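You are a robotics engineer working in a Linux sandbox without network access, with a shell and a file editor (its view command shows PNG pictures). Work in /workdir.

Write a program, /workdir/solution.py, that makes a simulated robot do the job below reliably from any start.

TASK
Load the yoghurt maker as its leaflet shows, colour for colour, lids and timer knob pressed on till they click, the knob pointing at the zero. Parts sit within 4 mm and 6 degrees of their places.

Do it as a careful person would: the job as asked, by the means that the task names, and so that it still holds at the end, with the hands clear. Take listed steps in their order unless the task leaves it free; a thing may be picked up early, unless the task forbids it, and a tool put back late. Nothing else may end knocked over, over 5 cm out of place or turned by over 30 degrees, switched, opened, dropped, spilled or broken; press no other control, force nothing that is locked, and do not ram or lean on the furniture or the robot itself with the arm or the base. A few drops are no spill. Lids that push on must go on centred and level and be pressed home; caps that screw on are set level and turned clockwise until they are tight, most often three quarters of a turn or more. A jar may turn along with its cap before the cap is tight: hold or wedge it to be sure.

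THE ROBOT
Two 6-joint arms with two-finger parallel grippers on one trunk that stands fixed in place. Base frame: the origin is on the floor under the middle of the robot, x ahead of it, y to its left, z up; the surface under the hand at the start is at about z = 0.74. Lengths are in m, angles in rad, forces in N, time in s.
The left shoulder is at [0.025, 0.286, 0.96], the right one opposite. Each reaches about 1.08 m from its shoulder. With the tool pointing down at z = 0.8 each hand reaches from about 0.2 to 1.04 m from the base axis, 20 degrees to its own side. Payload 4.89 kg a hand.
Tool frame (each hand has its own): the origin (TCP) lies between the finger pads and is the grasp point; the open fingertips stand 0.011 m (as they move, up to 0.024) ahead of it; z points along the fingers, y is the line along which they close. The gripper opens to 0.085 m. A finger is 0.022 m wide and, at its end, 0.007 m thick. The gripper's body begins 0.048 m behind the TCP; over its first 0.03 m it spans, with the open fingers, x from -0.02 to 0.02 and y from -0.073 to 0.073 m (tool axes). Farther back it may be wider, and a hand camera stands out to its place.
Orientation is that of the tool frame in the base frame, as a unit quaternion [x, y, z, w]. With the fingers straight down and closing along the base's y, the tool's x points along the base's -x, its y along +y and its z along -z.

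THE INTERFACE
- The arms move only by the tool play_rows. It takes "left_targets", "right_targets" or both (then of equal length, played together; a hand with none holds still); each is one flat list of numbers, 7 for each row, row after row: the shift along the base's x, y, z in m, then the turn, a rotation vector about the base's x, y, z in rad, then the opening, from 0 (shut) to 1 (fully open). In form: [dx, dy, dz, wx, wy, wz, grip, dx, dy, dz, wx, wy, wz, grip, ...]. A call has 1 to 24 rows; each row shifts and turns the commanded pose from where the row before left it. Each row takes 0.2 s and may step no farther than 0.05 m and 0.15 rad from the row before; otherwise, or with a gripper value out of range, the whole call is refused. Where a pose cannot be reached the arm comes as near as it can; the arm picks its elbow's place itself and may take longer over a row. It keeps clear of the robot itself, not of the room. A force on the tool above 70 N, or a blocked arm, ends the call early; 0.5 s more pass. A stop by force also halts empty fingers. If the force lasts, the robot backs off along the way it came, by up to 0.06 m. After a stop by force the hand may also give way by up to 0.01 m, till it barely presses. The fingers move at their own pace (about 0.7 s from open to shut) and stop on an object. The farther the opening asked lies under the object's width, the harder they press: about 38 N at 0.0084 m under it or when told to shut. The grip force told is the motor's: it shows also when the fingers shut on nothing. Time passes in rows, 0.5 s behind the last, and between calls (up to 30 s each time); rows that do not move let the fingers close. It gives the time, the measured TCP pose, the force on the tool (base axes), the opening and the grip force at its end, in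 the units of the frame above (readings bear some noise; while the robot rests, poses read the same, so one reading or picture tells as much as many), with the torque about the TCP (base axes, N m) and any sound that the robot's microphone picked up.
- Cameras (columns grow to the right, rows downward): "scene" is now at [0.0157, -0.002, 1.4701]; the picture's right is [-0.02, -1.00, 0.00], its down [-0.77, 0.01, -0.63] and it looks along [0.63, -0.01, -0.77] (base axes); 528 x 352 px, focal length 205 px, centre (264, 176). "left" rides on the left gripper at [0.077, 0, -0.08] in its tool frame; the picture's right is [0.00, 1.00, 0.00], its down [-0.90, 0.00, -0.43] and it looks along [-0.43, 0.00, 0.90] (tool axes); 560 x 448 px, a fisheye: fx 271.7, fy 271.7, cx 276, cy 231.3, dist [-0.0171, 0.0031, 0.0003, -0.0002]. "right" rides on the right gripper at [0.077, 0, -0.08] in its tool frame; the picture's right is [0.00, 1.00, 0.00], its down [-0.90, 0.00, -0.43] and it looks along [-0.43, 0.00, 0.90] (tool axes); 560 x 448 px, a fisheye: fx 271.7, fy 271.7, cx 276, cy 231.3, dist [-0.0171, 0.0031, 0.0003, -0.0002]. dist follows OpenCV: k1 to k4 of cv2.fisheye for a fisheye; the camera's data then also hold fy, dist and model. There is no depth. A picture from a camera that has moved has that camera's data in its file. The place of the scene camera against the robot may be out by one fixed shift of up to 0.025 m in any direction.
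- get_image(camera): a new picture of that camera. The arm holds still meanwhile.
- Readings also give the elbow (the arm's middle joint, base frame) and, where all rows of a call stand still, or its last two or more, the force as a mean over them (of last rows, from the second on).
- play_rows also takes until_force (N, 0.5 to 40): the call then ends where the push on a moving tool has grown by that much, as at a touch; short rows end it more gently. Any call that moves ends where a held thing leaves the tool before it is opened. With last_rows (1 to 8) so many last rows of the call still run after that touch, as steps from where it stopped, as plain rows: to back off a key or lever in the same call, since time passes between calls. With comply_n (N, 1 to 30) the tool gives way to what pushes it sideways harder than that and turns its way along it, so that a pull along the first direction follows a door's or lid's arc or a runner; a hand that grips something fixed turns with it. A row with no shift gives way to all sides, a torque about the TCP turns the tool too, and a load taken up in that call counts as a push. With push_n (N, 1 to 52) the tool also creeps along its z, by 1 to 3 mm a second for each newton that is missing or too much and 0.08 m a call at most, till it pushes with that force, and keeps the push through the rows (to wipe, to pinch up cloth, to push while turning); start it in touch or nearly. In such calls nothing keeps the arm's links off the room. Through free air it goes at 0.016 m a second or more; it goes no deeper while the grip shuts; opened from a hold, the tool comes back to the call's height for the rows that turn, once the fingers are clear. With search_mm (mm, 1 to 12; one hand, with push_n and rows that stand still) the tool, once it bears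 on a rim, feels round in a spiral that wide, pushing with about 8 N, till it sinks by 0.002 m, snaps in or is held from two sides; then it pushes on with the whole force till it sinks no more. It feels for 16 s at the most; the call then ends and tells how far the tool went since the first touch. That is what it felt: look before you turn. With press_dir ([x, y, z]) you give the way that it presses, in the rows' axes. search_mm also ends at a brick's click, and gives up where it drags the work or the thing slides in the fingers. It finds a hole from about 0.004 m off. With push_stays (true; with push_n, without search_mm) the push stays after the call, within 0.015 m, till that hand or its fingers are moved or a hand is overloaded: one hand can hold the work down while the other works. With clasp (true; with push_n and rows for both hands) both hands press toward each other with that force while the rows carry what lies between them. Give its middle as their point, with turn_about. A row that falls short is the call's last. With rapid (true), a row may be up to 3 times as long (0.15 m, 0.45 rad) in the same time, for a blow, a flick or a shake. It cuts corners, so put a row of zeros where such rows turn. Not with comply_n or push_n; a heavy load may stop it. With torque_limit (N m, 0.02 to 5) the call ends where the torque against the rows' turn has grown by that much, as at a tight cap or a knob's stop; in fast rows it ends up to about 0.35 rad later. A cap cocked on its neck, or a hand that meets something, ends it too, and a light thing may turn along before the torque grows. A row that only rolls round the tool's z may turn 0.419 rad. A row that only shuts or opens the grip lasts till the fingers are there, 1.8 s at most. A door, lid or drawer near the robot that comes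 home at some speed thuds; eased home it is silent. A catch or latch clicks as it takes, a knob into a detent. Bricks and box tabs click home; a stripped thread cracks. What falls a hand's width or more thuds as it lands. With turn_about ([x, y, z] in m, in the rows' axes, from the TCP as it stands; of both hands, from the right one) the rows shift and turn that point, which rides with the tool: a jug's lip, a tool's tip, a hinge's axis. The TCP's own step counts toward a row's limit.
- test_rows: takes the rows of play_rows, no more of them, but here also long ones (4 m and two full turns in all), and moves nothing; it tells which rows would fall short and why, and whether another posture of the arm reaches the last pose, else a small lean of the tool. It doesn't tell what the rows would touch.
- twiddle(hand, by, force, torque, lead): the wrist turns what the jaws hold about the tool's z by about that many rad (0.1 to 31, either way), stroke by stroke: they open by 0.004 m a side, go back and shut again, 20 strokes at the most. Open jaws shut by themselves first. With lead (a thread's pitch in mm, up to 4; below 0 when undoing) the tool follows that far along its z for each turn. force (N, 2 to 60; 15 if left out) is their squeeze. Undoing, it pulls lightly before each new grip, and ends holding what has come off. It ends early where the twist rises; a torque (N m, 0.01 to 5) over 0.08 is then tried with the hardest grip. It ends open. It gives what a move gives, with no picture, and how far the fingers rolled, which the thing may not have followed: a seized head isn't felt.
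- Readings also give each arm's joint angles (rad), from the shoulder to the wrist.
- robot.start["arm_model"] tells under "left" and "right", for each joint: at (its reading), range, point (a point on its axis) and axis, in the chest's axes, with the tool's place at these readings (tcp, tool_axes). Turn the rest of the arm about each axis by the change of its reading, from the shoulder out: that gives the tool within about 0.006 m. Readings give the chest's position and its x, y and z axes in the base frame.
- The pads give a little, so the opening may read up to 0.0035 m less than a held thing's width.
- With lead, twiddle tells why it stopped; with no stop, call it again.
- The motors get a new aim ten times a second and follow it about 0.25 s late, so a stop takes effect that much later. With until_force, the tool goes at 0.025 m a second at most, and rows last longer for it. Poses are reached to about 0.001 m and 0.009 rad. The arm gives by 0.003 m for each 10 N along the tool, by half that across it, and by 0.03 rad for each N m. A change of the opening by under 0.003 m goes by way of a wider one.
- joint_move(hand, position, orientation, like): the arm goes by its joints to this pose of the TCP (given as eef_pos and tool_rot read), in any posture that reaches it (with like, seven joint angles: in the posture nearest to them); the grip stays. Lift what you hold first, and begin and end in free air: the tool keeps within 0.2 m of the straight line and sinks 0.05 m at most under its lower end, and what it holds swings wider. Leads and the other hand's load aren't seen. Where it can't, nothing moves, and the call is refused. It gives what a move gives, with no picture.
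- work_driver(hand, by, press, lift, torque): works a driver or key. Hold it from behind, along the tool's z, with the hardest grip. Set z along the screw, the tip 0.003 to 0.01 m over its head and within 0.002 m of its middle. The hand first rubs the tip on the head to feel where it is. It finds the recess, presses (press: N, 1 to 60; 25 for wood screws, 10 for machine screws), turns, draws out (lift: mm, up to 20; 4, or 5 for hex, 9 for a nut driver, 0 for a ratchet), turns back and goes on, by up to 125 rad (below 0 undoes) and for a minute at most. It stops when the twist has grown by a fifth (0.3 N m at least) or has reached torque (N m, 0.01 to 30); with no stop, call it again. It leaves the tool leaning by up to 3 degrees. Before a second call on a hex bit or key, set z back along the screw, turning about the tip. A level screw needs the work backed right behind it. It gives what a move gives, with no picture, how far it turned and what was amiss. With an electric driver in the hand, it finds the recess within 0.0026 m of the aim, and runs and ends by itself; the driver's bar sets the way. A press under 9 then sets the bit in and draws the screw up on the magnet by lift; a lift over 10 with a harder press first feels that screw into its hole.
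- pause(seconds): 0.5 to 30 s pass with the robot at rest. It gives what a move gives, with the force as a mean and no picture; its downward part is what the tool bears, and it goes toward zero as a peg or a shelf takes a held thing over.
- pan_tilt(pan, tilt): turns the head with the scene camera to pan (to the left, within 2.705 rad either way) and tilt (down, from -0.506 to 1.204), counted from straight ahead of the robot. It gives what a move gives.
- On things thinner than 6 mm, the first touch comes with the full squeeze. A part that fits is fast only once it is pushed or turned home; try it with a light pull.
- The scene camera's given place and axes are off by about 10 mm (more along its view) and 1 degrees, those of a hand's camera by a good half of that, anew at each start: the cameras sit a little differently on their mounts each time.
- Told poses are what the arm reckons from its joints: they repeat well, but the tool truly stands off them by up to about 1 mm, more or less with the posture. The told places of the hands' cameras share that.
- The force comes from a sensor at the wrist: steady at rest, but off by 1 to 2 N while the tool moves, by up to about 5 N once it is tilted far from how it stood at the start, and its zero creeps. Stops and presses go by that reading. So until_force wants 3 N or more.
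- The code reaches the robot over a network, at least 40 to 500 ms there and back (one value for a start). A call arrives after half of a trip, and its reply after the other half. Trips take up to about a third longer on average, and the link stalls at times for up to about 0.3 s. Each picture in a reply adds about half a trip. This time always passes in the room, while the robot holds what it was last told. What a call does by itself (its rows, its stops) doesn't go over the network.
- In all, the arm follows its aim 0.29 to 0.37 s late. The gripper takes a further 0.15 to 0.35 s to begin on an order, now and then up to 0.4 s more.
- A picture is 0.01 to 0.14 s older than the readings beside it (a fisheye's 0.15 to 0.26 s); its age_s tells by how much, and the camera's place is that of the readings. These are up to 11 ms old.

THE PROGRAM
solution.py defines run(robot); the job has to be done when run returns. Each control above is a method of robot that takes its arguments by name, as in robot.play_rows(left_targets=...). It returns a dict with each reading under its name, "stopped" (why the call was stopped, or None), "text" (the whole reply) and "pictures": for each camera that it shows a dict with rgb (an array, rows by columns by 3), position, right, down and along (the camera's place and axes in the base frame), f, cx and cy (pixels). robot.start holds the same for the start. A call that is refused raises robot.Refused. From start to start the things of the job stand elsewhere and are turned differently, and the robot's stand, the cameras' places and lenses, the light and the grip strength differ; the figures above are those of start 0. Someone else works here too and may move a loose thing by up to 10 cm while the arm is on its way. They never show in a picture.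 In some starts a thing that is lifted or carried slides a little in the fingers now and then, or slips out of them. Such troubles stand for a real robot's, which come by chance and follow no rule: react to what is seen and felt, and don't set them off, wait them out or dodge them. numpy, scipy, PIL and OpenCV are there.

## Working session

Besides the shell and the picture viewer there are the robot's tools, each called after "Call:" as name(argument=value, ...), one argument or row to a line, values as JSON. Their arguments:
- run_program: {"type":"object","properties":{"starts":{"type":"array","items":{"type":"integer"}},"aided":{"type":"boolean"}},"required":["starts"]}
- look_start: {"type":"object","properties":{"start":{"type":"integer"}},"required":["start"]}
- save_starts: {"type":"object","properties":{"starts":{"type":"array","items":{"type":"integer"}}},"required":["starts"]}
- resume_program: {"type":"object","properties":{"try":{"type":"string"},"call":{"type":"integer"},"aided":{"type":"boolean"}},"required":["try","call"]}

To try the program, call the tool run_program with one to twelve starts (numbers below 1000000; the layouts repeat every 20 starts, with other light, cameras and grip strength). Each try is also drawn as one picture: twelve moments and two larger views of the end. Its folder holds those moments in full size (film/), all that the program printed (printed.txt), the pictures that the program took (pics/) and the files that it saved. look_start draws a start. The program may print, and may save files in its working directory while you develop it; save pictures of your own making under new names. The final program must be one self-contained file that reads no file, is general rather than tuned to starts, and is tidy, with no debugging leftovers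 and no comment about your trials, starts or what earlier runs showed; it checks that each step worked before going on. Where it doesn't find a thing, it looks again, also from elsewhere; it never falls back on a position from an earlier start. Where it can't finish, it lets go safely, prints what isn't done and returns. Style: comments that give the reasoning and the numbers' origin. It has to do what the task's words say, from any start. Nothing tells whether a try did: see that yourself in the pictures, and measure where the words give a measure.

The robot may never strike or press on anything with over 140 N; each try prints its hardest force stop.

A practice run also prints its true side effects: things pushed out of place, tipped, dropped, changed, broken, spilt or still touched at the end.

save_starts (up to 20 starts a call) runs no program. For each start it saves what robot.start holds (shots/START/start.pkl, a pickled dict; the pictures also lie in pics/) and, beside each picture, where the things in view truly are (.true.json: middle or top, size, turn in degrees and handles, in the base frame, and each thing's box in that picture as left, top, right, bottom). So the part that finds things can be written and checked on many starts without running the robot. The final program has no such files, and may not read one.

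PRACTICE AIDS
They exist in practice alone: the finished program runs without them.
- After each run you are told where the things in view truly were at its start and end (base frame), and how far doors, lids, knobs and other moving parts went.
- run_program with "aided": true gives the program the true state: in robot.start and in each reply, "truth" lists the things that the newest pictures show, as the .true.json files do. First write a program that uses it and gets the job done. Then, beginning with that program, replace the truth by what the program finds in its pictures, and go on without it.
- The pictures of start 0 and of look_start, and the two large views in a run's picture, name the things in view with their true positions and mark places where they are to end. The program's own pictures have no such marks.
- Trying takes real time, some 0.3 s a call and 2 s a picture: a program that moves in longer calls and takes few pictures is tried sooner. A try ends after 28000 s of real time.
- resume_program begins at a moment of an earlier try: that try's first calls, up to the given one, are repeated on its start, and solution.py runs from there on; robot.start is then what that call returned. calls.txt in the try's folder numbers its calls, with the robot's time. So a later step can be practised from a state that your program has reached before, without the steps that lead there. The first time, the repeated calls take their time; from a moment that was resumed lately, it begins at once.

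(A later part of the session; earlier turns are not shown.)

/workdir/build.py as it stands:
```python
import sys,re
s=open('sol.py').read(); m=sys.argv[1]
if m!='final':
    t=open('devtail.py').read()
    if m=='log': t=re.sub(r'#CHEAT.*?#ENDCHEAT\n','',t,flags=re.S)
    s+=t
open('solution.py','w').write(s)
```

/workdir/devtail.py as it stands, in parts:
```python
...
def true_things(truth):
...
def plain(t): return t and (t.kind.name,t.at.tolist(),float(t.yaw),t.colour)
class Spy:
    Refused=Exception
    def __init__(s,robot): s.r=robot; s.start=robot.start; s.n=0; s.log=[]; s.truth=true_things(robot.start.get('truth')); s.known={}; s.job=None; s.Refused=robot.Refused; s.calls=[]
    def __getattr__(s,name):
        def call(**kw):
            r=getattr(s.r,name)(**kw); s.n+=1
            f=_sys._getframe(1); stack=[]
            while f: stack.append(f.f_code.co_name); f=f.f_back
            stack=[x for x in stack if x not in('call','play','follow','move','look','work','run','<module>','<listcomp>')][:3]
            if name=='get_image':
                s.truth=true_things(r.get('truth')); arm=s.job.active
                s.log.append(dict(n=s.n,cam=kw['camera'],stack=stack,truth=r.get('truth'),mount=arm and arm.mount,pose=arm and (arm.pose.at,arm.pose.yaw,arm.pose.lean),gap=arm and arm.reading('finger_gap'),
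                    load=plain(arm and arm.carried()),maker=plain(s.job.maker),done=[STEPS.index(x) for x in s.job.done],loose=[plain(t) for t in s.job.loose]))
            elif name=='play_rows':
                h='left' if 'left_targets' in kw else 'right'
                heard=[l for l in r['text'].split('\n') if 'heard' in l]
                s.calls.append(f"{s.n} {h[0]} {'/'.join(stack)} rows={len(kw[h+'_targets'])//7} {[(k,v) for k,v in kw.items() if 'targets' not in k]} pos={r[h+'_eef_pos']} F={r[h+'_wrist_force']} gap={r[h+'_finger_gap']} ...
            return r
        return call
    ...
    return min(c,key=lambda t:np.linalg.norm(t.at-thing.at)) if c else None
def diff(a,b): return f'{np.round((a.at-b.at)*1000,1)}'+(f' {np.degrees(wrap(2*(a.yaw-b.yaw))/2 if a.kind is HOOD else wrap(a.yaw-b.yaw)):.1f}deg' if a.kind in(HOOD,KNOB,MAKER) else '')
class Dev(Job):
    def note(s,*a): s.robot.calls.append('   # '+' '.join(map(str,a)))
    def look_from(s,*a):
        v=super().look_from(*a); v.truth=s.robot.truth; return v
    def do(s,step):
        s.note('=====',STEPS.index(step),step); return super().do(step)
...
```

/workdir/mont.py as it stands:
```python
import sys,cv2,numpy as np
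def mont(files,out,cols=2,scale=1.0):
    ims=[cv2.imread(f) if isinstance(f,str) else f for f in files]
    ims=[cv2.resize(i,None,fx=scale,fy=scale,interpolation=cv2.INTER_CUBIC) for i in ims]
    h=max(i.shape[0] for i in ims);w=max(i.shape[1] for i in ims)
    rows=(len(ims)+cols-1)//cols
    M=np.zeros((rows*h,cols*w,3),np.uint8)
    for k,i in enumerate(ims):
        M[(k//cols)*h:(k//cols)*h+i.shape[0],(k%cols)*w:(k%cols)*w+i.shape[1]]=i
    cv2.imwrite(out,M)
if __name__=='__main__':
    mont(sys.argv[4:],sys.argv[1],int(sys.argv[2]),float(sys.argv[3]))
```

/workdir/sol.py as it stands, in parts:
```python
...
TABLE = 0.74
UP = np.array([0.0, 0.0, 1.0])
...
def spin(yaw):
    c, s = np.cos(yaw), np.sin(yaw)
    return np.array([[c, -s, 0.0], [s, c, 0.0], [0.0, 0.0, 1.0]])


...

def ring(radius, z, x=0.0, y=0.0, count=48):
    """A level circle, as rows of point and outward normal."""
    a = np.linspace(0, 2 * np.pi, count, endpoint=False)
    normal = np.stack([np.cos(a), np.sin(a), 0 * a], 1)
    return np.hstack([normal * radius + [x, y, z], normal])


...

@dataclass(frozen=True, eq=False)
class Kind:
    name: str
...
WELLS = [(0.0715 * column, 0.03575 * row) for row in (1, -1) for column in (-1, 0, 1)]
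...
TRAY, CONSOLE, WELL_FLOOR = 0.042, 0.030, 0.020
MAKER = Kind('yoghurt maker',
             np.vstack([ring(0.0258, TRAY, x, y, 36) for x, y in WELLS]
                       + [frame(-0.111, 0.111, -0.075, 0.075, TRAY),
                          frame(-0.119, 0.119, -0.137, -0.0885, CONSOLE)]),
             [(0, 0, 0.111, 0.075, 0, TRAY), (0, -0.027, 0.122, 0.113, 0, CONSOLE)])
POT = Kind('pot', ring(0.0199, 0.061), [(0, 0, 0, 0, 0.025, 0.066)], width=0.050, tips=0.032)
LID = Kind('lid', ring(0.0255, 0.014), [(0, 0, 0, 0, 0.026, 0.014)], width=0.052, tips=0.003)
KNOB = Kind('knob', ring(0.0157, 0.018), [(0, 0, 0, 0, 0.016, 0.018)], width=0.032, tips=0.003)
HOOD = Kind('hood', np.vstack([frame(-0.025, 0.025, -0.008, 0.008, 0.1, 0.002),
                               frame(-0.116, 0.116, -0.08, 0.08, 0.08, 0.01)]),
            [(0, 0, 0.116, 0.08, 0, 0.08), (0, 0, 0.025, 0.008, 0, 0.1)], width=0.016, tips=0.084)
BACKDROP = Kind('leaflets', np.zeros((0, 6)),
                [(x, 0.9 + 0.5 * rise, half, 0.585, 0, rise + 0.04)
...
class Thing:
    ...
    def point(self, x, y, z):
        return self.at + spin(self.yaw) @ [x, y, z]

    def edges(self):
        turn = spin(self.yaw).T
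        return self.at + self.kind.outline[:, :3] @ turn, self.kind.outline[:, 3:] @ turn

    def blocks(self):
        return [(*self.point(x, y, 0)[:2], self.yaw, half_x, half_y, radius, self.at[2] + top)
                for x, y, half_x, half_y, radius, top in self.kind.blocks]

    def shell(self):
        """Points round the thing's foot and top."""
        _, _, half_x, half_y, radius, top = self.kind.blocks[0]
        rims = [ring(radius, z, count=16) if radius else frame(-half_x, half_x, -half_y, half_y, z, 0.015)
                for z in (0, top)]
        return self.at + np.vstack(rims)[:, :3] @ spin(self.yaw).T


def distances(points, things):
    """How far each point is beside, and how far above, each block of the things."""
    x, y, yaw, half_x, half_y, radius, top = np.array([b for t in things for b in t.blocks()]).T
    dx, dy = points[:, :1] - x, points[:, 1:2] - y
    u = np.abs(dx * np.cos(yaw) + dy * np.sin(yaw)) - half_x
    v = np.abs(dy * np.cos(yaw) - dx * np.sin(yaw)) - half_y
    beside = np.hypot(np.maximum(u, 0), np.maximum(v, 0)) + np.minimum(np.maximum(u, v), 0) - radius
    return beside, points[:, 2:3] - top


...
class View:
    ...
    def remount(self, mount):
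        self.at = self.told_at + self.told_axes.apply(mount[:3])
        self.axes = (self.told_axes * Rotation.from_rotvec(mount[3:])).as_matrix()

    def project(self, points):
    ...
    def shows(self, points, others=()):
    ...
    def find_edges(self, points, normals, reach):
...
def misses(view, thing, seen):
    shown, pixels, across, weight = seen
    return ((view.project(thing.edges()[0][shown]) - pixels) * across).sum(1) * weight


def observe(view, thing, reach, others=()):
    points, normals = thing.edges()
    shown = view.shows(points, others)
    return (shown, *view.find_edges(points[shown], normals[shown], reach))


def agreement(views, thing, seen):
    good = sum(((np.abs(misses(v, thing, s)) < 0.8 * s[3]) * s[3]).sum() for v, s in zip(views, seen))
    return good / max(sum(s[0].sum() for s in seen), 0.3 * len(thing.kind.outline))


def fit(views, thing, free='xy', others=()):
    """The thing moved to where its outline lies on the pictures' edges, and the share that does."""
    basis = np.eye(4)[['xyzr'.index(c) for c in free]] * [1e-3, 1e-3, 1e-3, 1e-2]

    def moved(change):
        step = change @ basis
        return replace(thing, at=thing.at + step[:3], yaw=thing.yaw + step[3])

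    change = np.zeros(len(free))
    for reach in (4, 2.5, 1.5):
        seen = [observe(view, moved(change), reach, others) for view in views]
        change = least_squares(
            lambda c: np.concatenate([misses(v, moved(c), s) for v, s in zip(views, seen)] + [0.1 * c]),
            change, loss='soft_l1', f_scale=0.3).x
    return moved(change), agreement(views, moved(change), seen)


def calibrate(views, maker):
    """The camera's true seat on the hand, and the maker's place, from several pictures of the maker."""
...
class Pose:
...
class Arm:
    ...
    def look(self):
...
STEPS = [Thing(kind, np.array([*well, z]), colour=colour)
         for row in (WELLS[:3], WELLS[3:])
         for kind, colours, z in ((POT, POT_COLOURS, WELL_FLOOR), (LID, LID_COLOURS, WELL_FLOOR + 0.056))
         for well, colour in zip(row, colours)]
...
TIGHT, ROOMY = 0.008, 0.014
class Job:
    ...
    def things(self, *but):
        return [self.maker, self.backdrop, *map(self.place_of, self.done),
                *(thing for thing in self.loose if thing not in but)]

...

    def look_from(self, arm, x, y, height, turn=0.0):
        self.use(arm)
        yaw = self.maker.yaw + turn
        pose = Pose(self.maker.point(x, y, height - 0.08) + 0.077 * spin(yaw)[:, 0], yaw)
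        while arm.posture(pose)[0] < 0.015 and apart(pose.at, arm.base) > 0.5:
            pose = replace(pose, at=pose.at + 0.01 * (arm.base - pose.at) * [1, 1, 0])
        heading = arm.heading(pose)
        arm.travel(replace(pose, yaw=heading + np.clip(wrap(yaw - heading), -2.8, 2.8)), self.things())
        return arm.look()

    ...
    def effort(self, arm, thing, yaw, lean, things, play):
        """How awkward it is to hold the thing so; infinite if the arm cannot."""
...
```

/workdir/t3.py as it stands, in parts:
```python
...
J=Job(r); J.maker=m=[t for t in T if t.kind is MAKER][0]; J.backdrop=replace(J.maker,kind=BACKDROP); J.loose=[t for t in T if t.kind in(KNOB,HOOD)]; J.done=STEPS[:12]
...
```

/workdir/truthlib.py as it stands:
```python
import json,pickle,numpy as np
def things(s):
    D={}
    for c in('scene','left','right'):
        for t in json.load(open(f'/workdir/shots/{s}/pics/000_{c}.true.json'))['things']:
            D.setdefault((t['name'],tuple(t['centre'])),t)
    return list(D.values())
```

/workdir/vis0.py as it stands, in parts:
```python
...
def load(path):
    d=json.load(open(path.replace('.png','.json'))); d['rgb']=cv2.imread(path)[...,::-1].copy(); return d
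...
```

```bash
cd /workdir; cat > off.py <<'E'
import json,glob,pickle,os,sys
_src=open('/workdir/sol.py').read(); exec(_src)
_t=open('/workdir/devtail.py').read(); exec(_t[:_t.index('class Spy')])
exec(_t[_t.index('def diff'):_t.index('class Dev')])
from mont import mont
KN={k.name:k for k in (POT,LID,KNOB,HOOD,MAKER)}
def unplain(p): return p and Thing(KN[p[0]],np.array(p[1]),p[2],p[3])
def rundir(r): return glob.glob(f'/workdir/runs/{int(r):03d}_*')[0]
def log(r):
    L=pickle.load(open(rundir(r)+'/log.pkl','rb'))
    for e in L: e['dir']=rundir(r); e['run']=int(r)
    # calibration pictures get the mount found later
    for side in('left','right'):
        ms=[e['mount'] for e in L if e['cam']==side and e['mount'] is not None and np.any(e['mount'])]
        for e in L:
            if e['cam']==side and ms: e['mount']=ms[-1]
    return L
def picture(e):
    f=f"{e['dir']}/pics/{e['n']:03d}_{e['cam']}"; d=json.load(open(f+'.json')); d['rgb']=cv2.imread(f+'.png')[...,::-1].copy(); return d
class FakeArm(Arm):
    def __init__(s,e): s.e=e; s.side=e['cam']; s.mount=e['mount']; s.robot=s; s.load=None
    def get_image(s,camera): return {'pictures':{camera:picture(s.e)}}
    pose=property(lambda s:Pose(*s.e['pose']))
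    def reading(s,n): return s.e['gap']
def view(e):
    v=FakeArm(e).look(); v.raw=picture(e)['rgb']; v.truth=true_things(e['truth']); v.e=e; return v
def nearest(v,kind,at):
    c=[t for t in v.truth if t.kind is kind]; return min(c,key=lambda t:np.linalg.norm(t.at-at)) if c else None
def crop(v,centre,half,scale,curves=(),mask=True):
    u0,v0=(v.project(np.array(centre))-half).astype(int)
    M=np.array([[scale,0,-(u0-0.5)*scale-0.5],[0,scale,-(v0-0.5)*scale-0.5]],float)
    n=int(2*half*scale); im=cv2.warpAffine(v.raw[...,::-1].copy(),M,(n,n),flags=cv2.INTER_CUBIC)
    if mask:
        m=cv2.warpAffine(v.clear,M,(n,n),flags=cv2.INTER_NEAREST); im[cv2.morphologyEx(m,cv2.MORPH_GRADIENT,np.ones((2,2)))>0]=(255,255,0)
    for P,col in curves:
        for q in (v.project(P) if P.shape[1]==3 else P)@M[:,:2].T+M[:,2]: cv2.circle(im,tuple(np.rint(q*16).astype(int)),16,col,-1,cv2.LINE_AA,4)
    return im
E
cat > t4.py <<'E'
from off import *
L=log(11); ims=[]
for e in L:
    if e['stack'][0] in('pick','insert') and len(e['done']) in (3,4,12,13):
        v=view(e); p=Pose(*e['pose'])
        kind=[t for t in STEPS if STEPS.index(t) not in e['done']][0].kind
        if e['stack'][0]=='insert' and not e['load']: kind=STEPS[e['done'][-1]].kind
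        t=nearest(v,kind,p.at)
        if kind is POT: continue
        ims.append(crop(v,t.at+UP*kind.height,100,2,[(t.edges()[0],(0,255,0))]))
        cv2.putText(ims[-1],str(e['n']),(5,20),0,0.6,(0,255,255),2)
mont(ims,'v/a.png',5)
E
python3 t4.py
```

```text
Traceback (most recent call last):
  File "/workdir/t4.py", line 5, in <module>
    v=view(e); p=Pose(*e['pose'])
  File "/workdir/off.py", line 26, in view
    v=FakeArm(e).look(); v.raw=picture(e)['rgb']; v.truth=true_things(e['truth']); v.e=e; return v
  File "<string>", line 471, in look
  File "/workdir/off.py", line 22, in get_image
    def get_image(s,camera): return {'pictures':{camera:picture(s.e)}}
                                                        ~~~~~~~^^^^^
  File "/workdir/off.py", line 19, in picture
    f=f"{e['dir']}/pics/{e['n']:03d}_{e['cam']}"; d=json.load(open(f+'.json')); d['rgb']=cv2.imread(f+'.png')[...,::-1].copy(); return d
                                                              ~~~~^^^^^^^^^^^
FileNotFoundError: [Errno 2] No such file or directory: '/workdir/runs/011_start4/pics/113_left.json'
```

View /workdir/v/a.png

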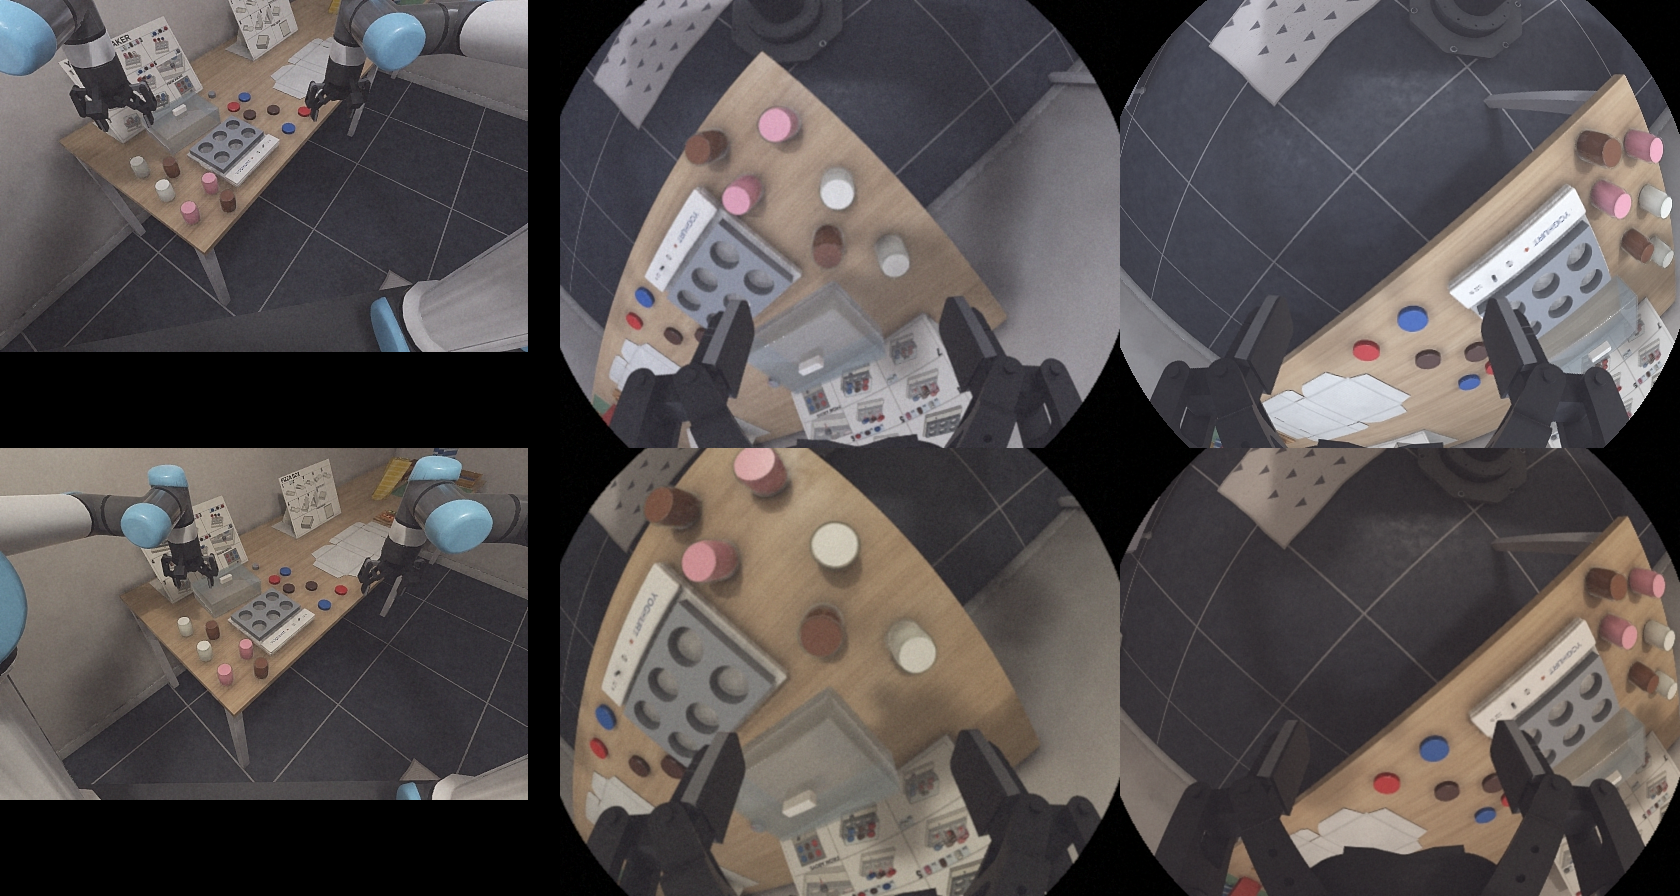

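```bash
cd /workdir; ls runs/011_start4/pics | grep png | tr '\n' ' '; python3 -c "
import pickle
print([(e['n'],e['cam'][0]) for e in pickle.load(open('runs/011_start4/log.pkl','rb'))])"; head -30 runs/011_start4/calls.txt | cut -c1-150; df -h /workdir | tail -1; du -sh runs/011_start4
```

```text
000_left.png 000_right.png 000_scene.png 004_scene.png 008_left.png 011_left.png 013_left.png 016_left.png 019_left.png 021_left.png 024_left.png 031_right.png 034_right.png 036_right.png 039_right.png 042_right.png 044_right.png 049_right.png 054_right.png 057_right.png 059_right.png 062_right.png 070_left.png 072_left.png 075_left.png 077_left.png 081_left.png 084_left.png 089_left.png 100_left.png 103_left.png 107_left.png 112_left.png 122_left.png 126_left.png 129_left.png 134_left.png 141_left.png 148_right.png 152_right.png 158_right.png 168_right.png 173_right.png 176_right.png 182_right.png 191_right.png 195_right.png 198_right.png 203_right.png 211_right.png 214_right.png 218_right.png 223_right.png 230_right.png 234_right.png 237_right.png 243_right.png 249_right.png 253_right.png 256_right.png 260_right.png 269_right.png 272_right.png 275_right.png 281_right.png 291_right.png 295_right.png 299_right.png 304_right.png 313_right.png 317_right.png 320_right.png 333_right.png 336_right.png 341_right.png 347_right.png 351_right.png 354_right.png 367_right.png 370_right.png 376_right.png 386_right.png 392_left.png 395_left.png 400_left.png 406_left.png [(3, 's'), (6, 'l'), (8, 'l'), (10, 'l'), (12, 'l'), (14, 'l'), (16, 'l'), (18, 'l'), (23, 'r'), (25, 'r'), (27, 'r'), (29, 'r'), (31, 'r'), (33, 'r'), (36, 'r'), (40, 'r'), (42, 'r'), (44, 'r'), (46, 'r'), (52, 'l'), (54, 'l'), (56, 'l'), (58, 'l'), (61, 'l'), (64, 'l'), (68, 'l'), (77, 'l'), (80, 'l'), (83, 'l'), (88, 'l'),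 (97, 'l'), (100, 'l'), (103, 'l'), (107, 'l'), (113, 'l'), (119, 'r'), (122, 'r'), (128, 'r'), (137, 'r'), (141, 'r'), (144, 'r'), (149, 'r'), (158, 'r'), (161, 'r'), (164, 'r'), (169, 'r'), (176, 'r'), (179, 'r'), (182, 'r'), (187, 'r'), (193, 'r'), (197, 'r'), (200, 'r'), (205, 'r'), (211, 'r'), (214, 'r'), (217, 'r'), (221, 'r'), (229, 'r'), (232, 'r'), (235, 'r'), (240, 'r'), (250, 'r'), (254, 'r'), (257, 'r'), (262, 'r'), (271, 'r'), (274, 'r'), (277, 'r'), (289, 'r'), (292, 'r'), (297, 'r'), (303, 'r'), (306, 'r'), (309, 'r'), (321, 'r'), (324, 'r'), (330, 'r'), (339, 'r'), (345, 'l'), (348, 'l'), (352, 'l'), (358, 'l')]
1 3.4 s play_rows
2 6.7 s play_rows
3 6.8 s get_image
4 15.9 s play_rows
5 19.0 s play_rows
6 19.1 s get_image
7 22.5 s play_rows
8 22.6 s get_image
9 26.1 s play_rows
10 26.1 s get_image
11 28.9 s play_rows
12 28.9 s get_image
13 34.0 s play_rows
14 34.1 s get_image
15 37.0 s play_rows
16 37.1 s get_image
17 40.0 s play_rows
18 40.1 s get_image
19 46.5 s play_rows
20 48.8 s play_rows
21 54.4 s play_rows
22 56.2 s play_rows
23 56.3 s get_image
24 59.9 s play_rows
25 60.0 s get_image
26 63.5 s play_rows
27 63.6 s get_image
28 66.3 s play_rows
29 66.3 s get_image
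30 71.5 s play_rows
/dev/vda        252G  1.7G   80G   3% /
30M	runs/011_start4
```

```bash
cd /workdir; python3 - <<'E'
s=open('off.py').read()
s=s.replace("    for e in L: e['dir']=rundir(r); e['run']=int(r)\n","    F=sorted([f for f in glob.glob(rundir(r)+'/pics/*.png') if not os.path.basename(f).startswith('000')],key=lambda f:int(os.path.basename(f).split('_')[0])); assert len(F)==len(L),(len(F),len(L))\n    for e,f in zip(L,F): e['file']=f[:-4]; e['run']=int(r)\n")
s=s.replace("""f=f"{e['dir']}/pics/{e['n']:03d}_{e['cam']}";""","f=e['file'];")
open('off.py','w').write(s)
E
python3 t4.py
```

```text
(no output)
```

View /workdir/v/a.png

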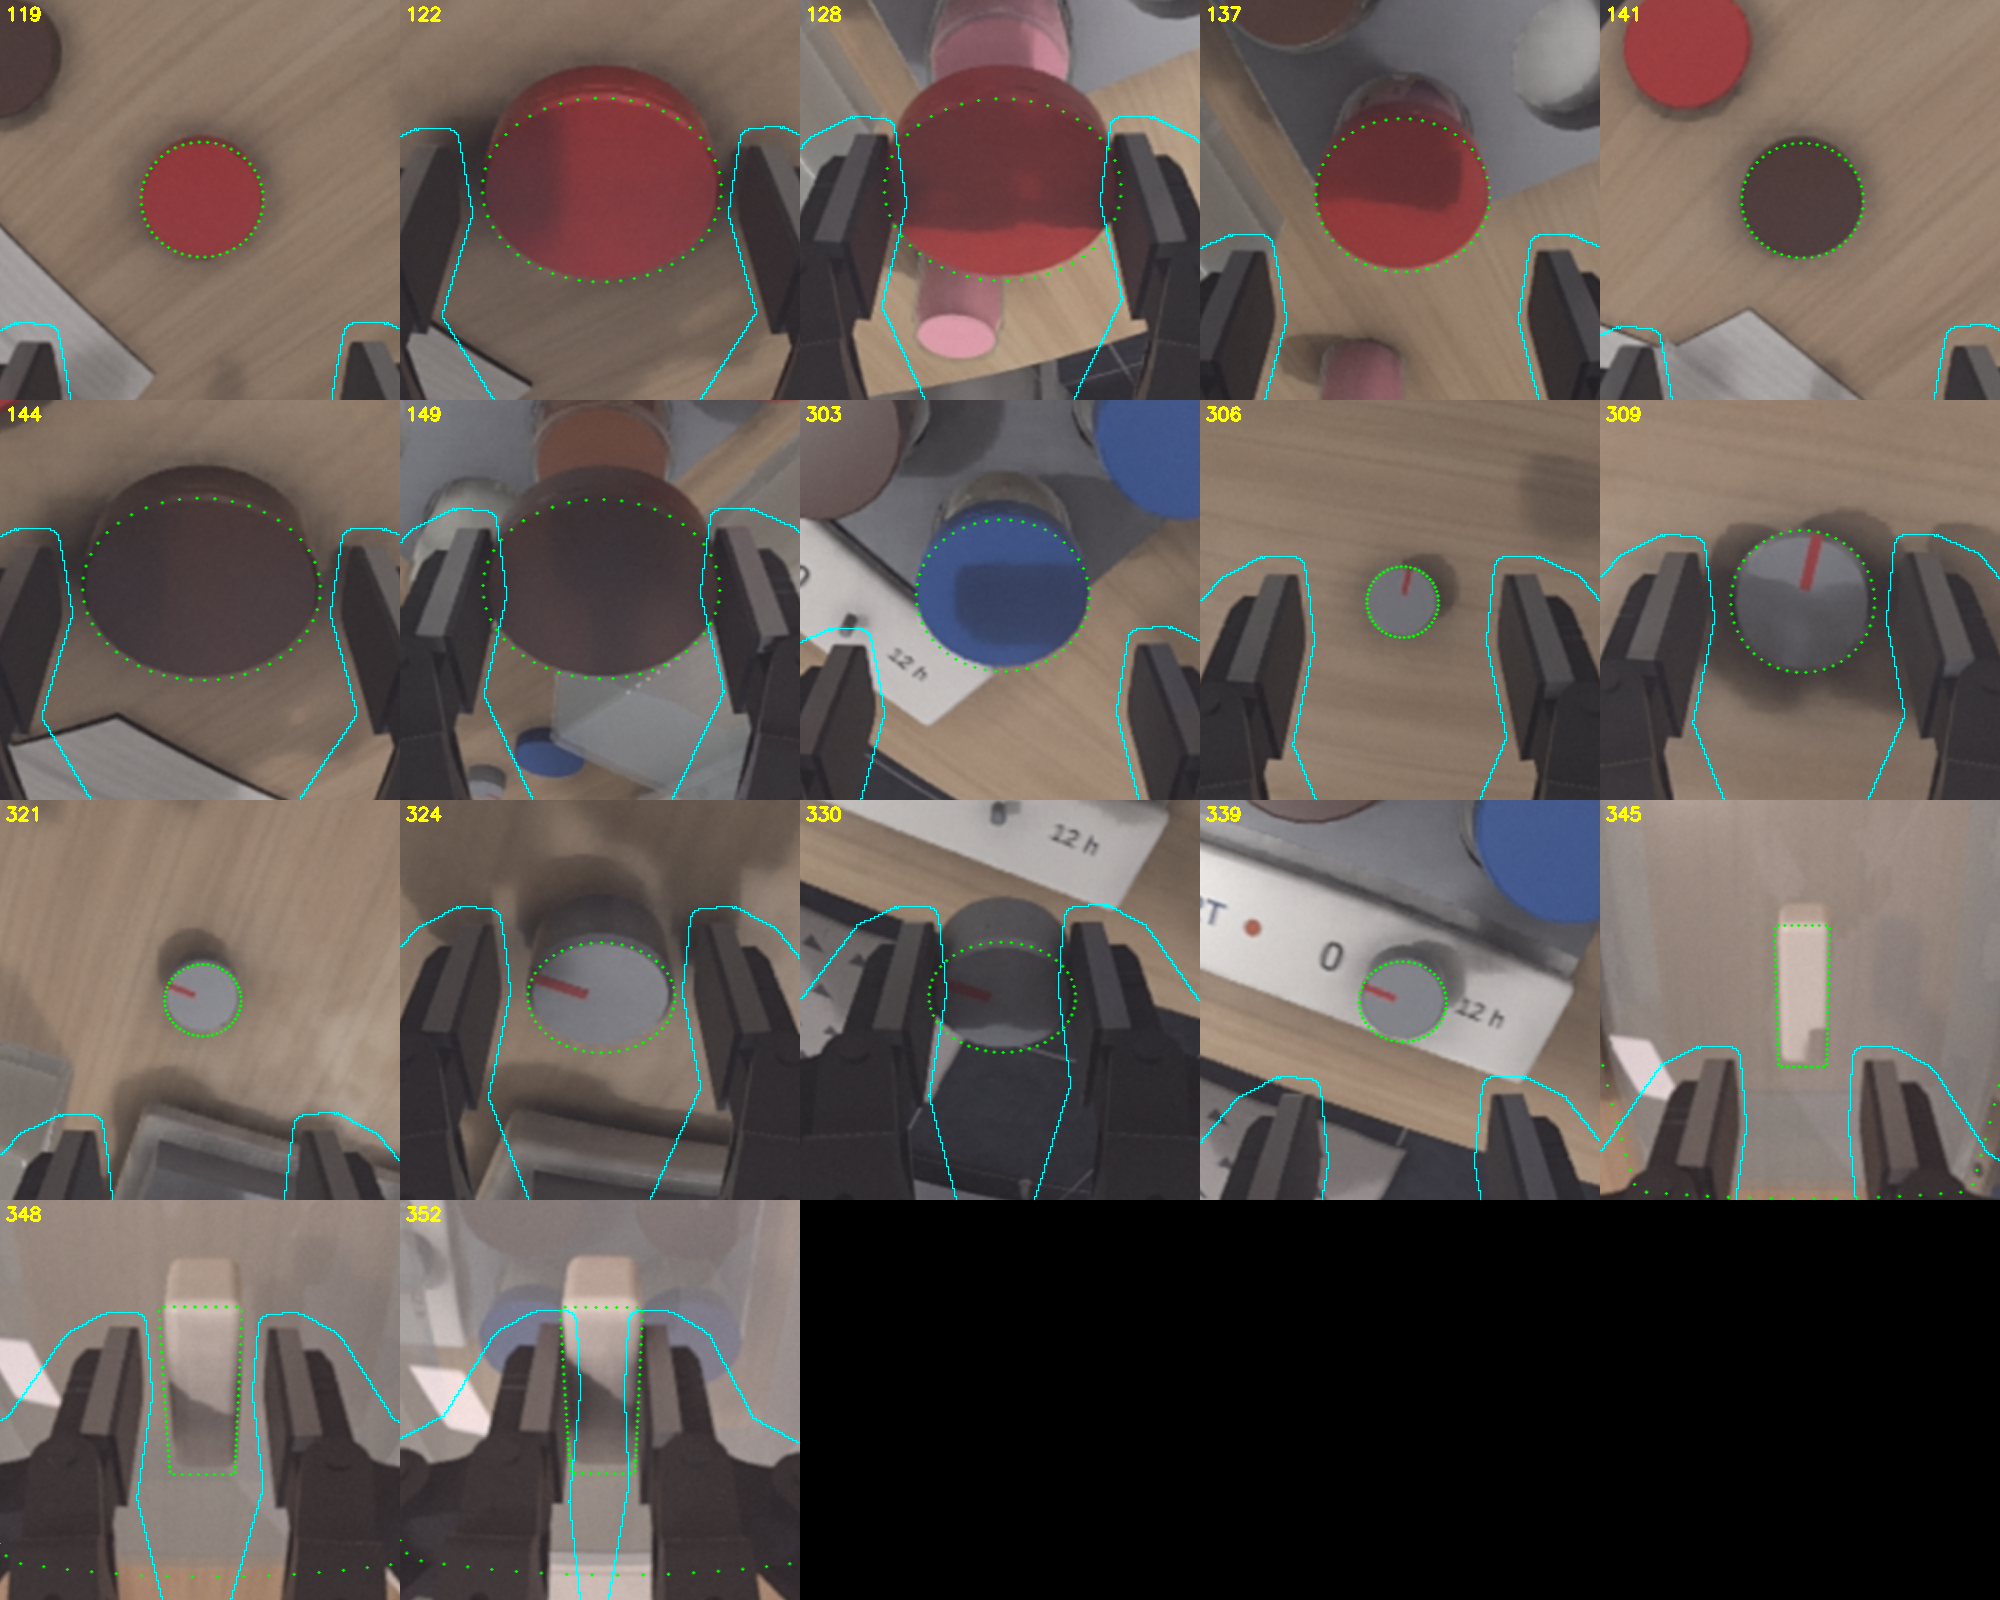

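```bash
cd /workdir; sed -i 's/^J.area=.*/J.loose=[t for t in T if t.kind is not MAKER]; J.area=J.table_area(); J.loose=[t for t in T if t.kind in(KNOB,HOOD)]/' t3.py; python3 t3.py | sed -n '/---/,$p' | head -40
cat > t5.py <<'E'
from off import *
# dimensions from all views, things at their true places (positions refined jointly)
runs=[int(a) for a in sys.argv[1:]]
V=[view(e) for r in runs for e in log(r) if e['stack'][0] in('pick','insert') or 'survey' in e['stack']]
def dims(kind,r0,z0,part):
    obs=[]
    for v in V:
        for t in v.truth:
            if t.kind is kind and t.at[2]<0.7415 and t.tilt==0 and np.linalg.norm(v.at-t.at)<0.36:
                R=ring(r0,z0); P=R[:,:3]+[*t.at[:2],TABLE]; N=R[:,3:]
                f=((v.at-P)*N).sum(1)/np.linalg.norm(v.at-P,axis=1)
                ok=v.shows(P)&({'far':f<-0.03,'near':f>0.1,'all':f<9}[part])
                if ok.sum()>5: obs.append([v,np.array([*t.at[:2],TABLE]),N[ok],None])
    x=np.array([r0,z0])*1e3
    for reach in(3,2,2):
        for o in obs: o[3]=o[0].find_edges(o[1]+o[2]*x[0]/1e3+UP*x[1]/1e3,o[2],reach)
        f=lambda x:np.concatenate([((v.project(c+N*x[0]/1e3+UP*x[1]/1e3)-s[0])*s[1]).sum(1)*s[2] for v,c,N,s in obs])
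        S=least_squares(f,x,loss='soft_l1',f_scale=0.5); x=S.x
    print(kind.name,part,len(obs),np.round(x,2),np.round(np.median(np.abs(S.fun)),2))
dims(LID,0.0255,0.014,'far'); dims(LID,0.026,0.0,'near'); dims(KNOB,0.015,0.018,'far'); dims(KNOB,0.015,0.018,'all'); dims(KNOB,0.016,0.0,'near'); dims(POT,0.02,0.061,'all'); dims(POT,0.02,0.061,'far')
E
python3 t5.py 11
```

```text
---
(np.float64(3.3041292482102067), np.float64(2.6179938779914944)) -0.7330382858376184 (np.float64(0.3681517869981185), <solution.Arm object at 0x7ff961e73230>, np.float64(-0.9075712110370514), np.float64(0.0))
[-0.02  0.21  0.  ] inf
[-0.04  0.21  0.  ] inf
[0.   0.21 0.  ] inf
[-0.06  0.21  0.  ] inf
[0.02 0.21 0.  ] inf
[-0.08  0.21  0.  ] inf
[-0.1   0.21  0.  ] inf
[0.04 0.21 0.  ] inf
lid far 50 [25.55 12.62] 0.38
lid near 51 [25.02 -0.93] 0.25
knob far 8 [15.55 15.61] 0.37
knob all 9 [15.77 15.18] 0.32
knob near 7 [15.17 -2.6 ] 0.21
pot all 50 [20.03 61.08] 0.51
pot far 48 [20.16 60.91] 0.48
```

```bash
cd /workdir; cat >> t3.py <<'E'
others=J.things(h); shells=np.vstack([o.shell() for o in others]); print('+++')
for at in J.area:
    sp=replace(h,at=at); l=(at-m.at)@spin(m.yaw)
    if l[1]>0.17 and l[0]<-0.08: print(np.round(l,3),round(distances(sp.shell(),others)[0].min(),4),round(distances(shells,[sp])[0].min(),4),J.effort(arm,k,yaw,lean,[*J.things(k,h),sp],ROOMY))
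E
python3 t3.py | sed -n '/+++/,$p' | head -40
```

```text
+++
[-0.237  0.185  0.   ] 0.0158 -0.0788 3.7898429717463626
[-0.237  0.205  0.   ] 0.028 -0.0762 6.035453743065268
[-0.217  0.185  0.   ] 0.0086 -0.0787 8.172365559123795
[-0.217  0.205  0.   ] 0.0262 -0.0738 7.32778988853055
[-0.197  0.185  0.   ] 0.0076 -0.0681 inf
[-0.197  0.205  0.   ] 0.0231 -0.0687 inf
[-0.177  0.185  0.   ] 0.0076 -0.0501 inf
[-0.177  0.205  0.   ] 0.0207 -0.0507 inf
[-0.157  0.185  0.   ] 0.0076 -0.032 inf
[-0.157  0.205  0.   ] 0.0189 -0.0327 inf
[-0.137  0.185  0.   ] 0.0076 -0.014 inf
[-0.137  0.205  0.   ] 0.017 -0.0146 inf
[-0.117  0.185  0.   ] 0.0076 0.004 inf
[-0.117  0.205  0.   ] 0.017 0.0034 inf
[-0.097  0.185  0.   ] 0.0076 0.0175 inf
[-0.097  0.205  0.   ] 0.017 0.0232 inf
```

```bash
cd /workdir; cat > t6.py <<'E'
from off import *
import off
runs=[int(a) for a in sys.argv[1:]]
def model(d):
    px,py,r,tx,ty0,ty1,cx,cy0,cy1,cz=d/1e3
    rings=[ring(r,TRAY,px*c,py/2*w,36) for w in(1,-1) for c in(-1,0,1)]
    def fr(x0,x1,y0,y1,z,nx,ny):
        xs=np.linspace(x0,x1,nx+2)[1:-1]; ys=np.linspace(y0,y1,ny+2)[1:-1]
        return np.array([[x,y,z,0,s,0] for y,s in((y0,-1),(y1,1)) for x in xs]+[[x,y,z,s,0,0] for x,s in((x0,-1),(x1,1)) for y in ys])
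    return replace(MAKER,outline=np.vstack(rings+[fr(-tx,tx,ty0,ty1,TRAY,30,20),fr(-cx,cx,cy0,cy1,cz,30,7)]))
for r in runs:
  L=log(r); mk=unplain([e for e in L if 'survey' in e['stack']][0]['maker'])
  for side in('left','right'):
    V=[view(e) for e in L if e['cam']==side and not e['done'] and e['stack'][0]=='look_from' and np.hypot(*(e['pose'][0]-mk.at)[:2])<0.2]
    x=np.r_[V[0].e['mount']*1e3,0,0,0,71.5,71.5,25.8,111,-75,75,119,-137,-88.5,30]
    def put(x):
        for v in V: v.remount(x[:6]/1e3)
        return Thing(model(x[9:]),mk.at+[*x[6:8]/1e3,0],mk.yaw+x[8]/1e3)
    for reach in(3,2,1.5):
        t=put(x); seen=[observe(v,t,reach) for v in V]
        def f(x):
            t=put(x); return np.concatenate([misses(v,t,s) for v,s in zip(V,seen)])
        S=least_squares(f,x,loss='soft_l1',f_scale=0.3); x=S.x
    print(r,side[0],len(V),np.round(x[:6]-V[0].e['mount']*1e3,1),np.round(x[9:],2),np.round(np.median(np.abs(S.fun)),2))
t=put(x); ims=[crop(v,t.at+UP*0.04,170,3,[(t.edges()[0],(0,255,0))]) for v in V[1:3]]; mont(ims,'v/a.png',2)
E
python3 t6.py 11
```

```text
11 l 11 [ 0.5  0.2 -1.6 -1.5 -1.4 -1.1] [  72.03   72.03   25.97  111.74  -75.55   75.72  121.21 -139.37  -89.45
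   28.73] 0.18
11 r 9 [ 0.2  0.4 -1.3 -0.5 -0.3 -1. ] [  72.     71.99   26.02  111.51  -75.4    75.71  121.17 -139.25  -89.41
   28.51] 0.16
```

View /workdir/v/a.png

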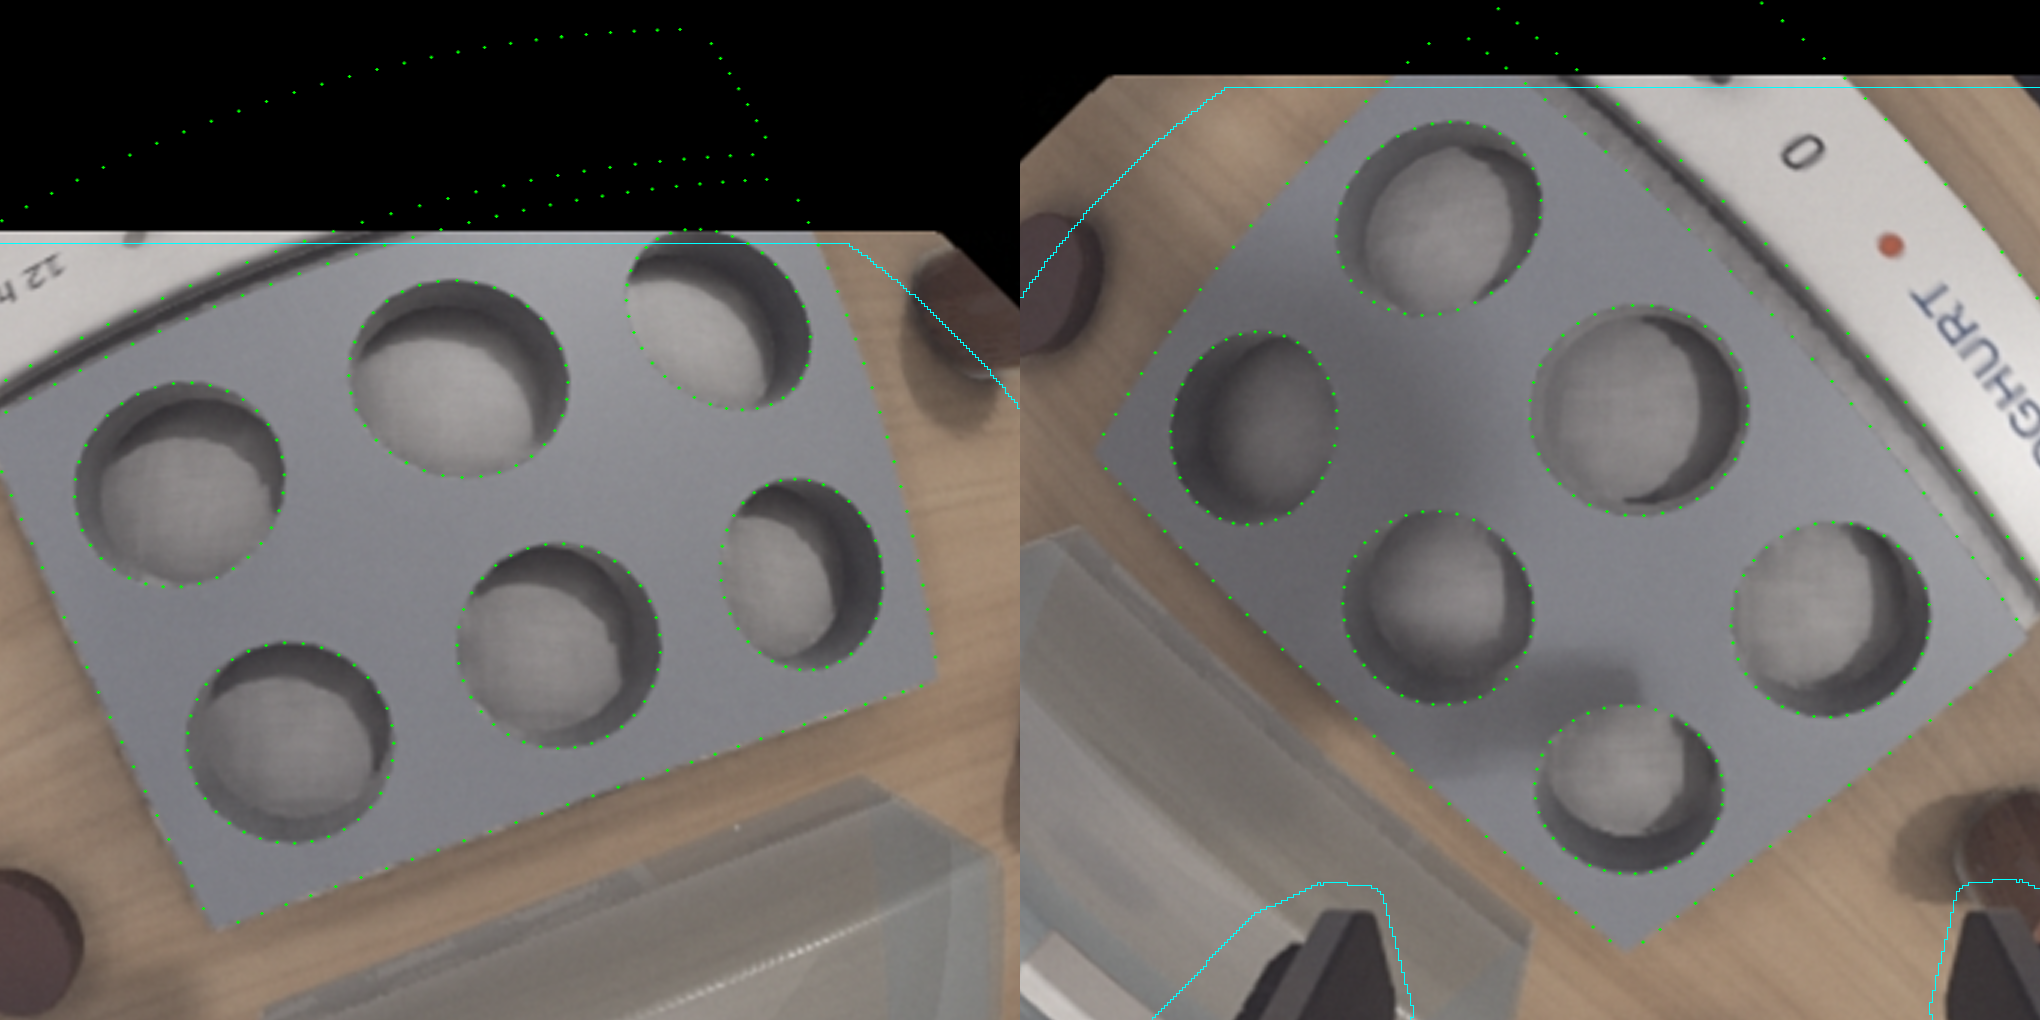

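```bash
cd /workdir; python3 - <<'E'
s=open('sol.py').read()
a=s.index("def ring("); b=s.index("@dataclass(frozen=True, eq=False)\nclass Kind")
s=s[:a]+'''ALWAYS, NEAR, FAR = 0, 1, -1


def ring(radius, z, side=ALWAYS, x=0.0, y=0.0, count=48):
    """A level circle, as rows of point, outward normal and the side from which it shows."""
    return np.array([[x + radius * np.cos(a), y + radius * np.sin(a), z, np.cos(a), np.sin(a), 0, side]
                     for a in np.linspace(0, 2 * np.pi, count, endpoint=False)])


def frame(half_x, half_y, z, side=ALWAYS, y=0.0, step=0.005):
    """A level rectangle, in the same form."""
    xs, ys = (np.linspace(-half, half, round(2 * half / step) + 2)[1:-1] for half in (half_x, half_y))
    return np.array([[t, y + k * half_y, z, 0, k, 0, side] for k in (-1, 1) for t in xs]
                    + [[k * half_x, y + t, z, k, 0, 0, side] for k in (-1, 1) for t in ys])


'''+s[b:]
a=s.index("WELLS = "); b=s.index("BACKDROP = ")
s=s[:a]+'''WELLS = [(0.072 * column, 0.036 * row) for row in (1, -1) for column in (-1, 0, 1)]
SHAFT = (0.056, -0.114)
TRAY, CONSOLE, WELL_FLOOR = 0.042, 0.030, 0.020

MAKER = Kind('yoghurt maker',
             np.vstack([ring(0.026, TRAY, x=x, y=y, count=36) for x, y in WELLS]
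                       + [frame(0.1116, 0.0756, TRAY), frame(0.1212, 0.025, 0.0286, y=-0.1143)]),
             [(0, -0.027, 0.122, 0.113, 0, CONSOLE), (0, 0, 0.112, 0.076, 0, TRAY)])
POT = Kind('pot', ring(0.0201, 0.062), [(0, 0, 0, 0, 0.025, 0.066)], width=0.050, tips=0.032)
LID = Kind('lid', np.vstack([ring(0.0257, 0.0137, FAR), ring(0.0252, 0.0, NEAR)]),
           [(0, 0, 0, 0, 0.026, 0.014)], width=0.052, tips=0.003)
KNOB = Kind('knob', np.vstack([ring(0.0157, 0.017), ring(0.0155, 0.0, NEAR)]),
            [(0, 0, 0, 0, 0.016, 0.018)], width=0.032, tips=0.003)
HOOD = Kind('hood', np.vstack([frame(0.0245, 0.0077, 0.0995, step=0.002), frame(0.116, 0.08, 0.08, step=0.01)]),
            [(0, 0, 0.116, 0.08, 0, 0.08), (0, 0, 0.025, 0.008, 0, 0.1)], width=0.016, tips=0.084)
'''+s[b:]
s=s.replace("np.zeros((0, 6))","np.zeros((0, 7))").replace("self.kind.outline[:, 3:] @ turn","self.kind.outline[:, 3:6] @ turn")
a=s.index("        _, _, half_x, half_y, radius, top = self.kind.blocks[0]"); b=s.index("def distances")
s=s[:a]+'''        x, y, half_x, half_y, radius, top = self.kind.blocks[0]
        rims = [ring(radius, z, count=16) if radius else frame(half_x, half_y, z, step=0.012) for z in (0, top)]
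        return self.point(x, y, 0) + np.vstack(rims)[:, :3] @ spin(self.yaw).T


'''+s[b:]
s=s.replace('''    shown = view.shows(points, others)
''','''    facing = ((view.at - points) * normals).sum(1) / np.linalg.norm(view.at - points, axis=1)
    shown = view.shows(points, others) & (thing.kind.outline[:, 6] * (facing - 0.02) >= 0)
''')
s=s.replace("max(sum(s[0].sum() for s in seen), 0.3 * len(thing.kind.outline))","max(sum(s[0].sum() for s in seen), 0.2 * len(thing.kind.outline))")
open('sol.py','w').write(s)
o=open('off.py').read()
o=o.replace("    return L\n",'''    if recal:
        mk=unplain([e for e in L if 'survey' in e['stack']][0]['maker'])
        for side in('left','right'):
            V=[view(dict(e,mount=np.zeros(6))) for e in L if e['cam']==side and 'begin' in e['stack']]
            m,_=calibrate(V,mk)
            for e in L:
                if e['cam']==side: e['mount']=m
    return L
''').replace("def log(r):","def log(r,recal=False):")
open('off.py','w').write(o)
E
sed -i 's/for e in log(r) if/for e in log(r,True) if/; s/N=R\[:,3:\]/N=R[:,3:6]/' t5.py; python3 t5.py 11; python3 build.py cheat; python3 t2.py | sed -n 8p
cat > t7.py <<'E'
from off import *
L=log(11,True); ims=[]
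for e in L:
    if e['stack'][0] in('pick','insert') and len(e['done'])>=13 and (e['load'] or e['stack'][0]=='pick' or len(e['done'])==14):
        v=view(e); t=nearest(v,HOOD,v.at); im=v.raw[...,::-1].copy()
        P=np.vstack([t.edges()[0],t.shell()[:60]])
        for q in v.project(P[::2]): cv2.circle(im,tuple(np.rint(q*16).astype(int)),12,(0,255,0),-1,cv2.LINE_AA,4)
        ims.append(im)
mont(ims,'v/a.png',2,1.3)
E
python3 t7.py
```

```text
lid far 50 [25.63 13.85] 0.37
lid near 51 [25.11  0.45] 0.26
knob far 8 [15.26 17.32] 0.37
knob all 9 [15.57 16.71] 0.29
knob near 7 [15.15 -1.32] 0.22
pot all 50 [20.03 62.37] 0.45
pot far 48 [20.15 62.22] 0.44
7 15 r r r r r r r r l rL18/10/38 [ 0.22 -0.03] r r rL-26/60/26 [0.2  0.01] r l [-0.24  0.19] lK-42/12/10 [0.   0.19] l l 7.5
```

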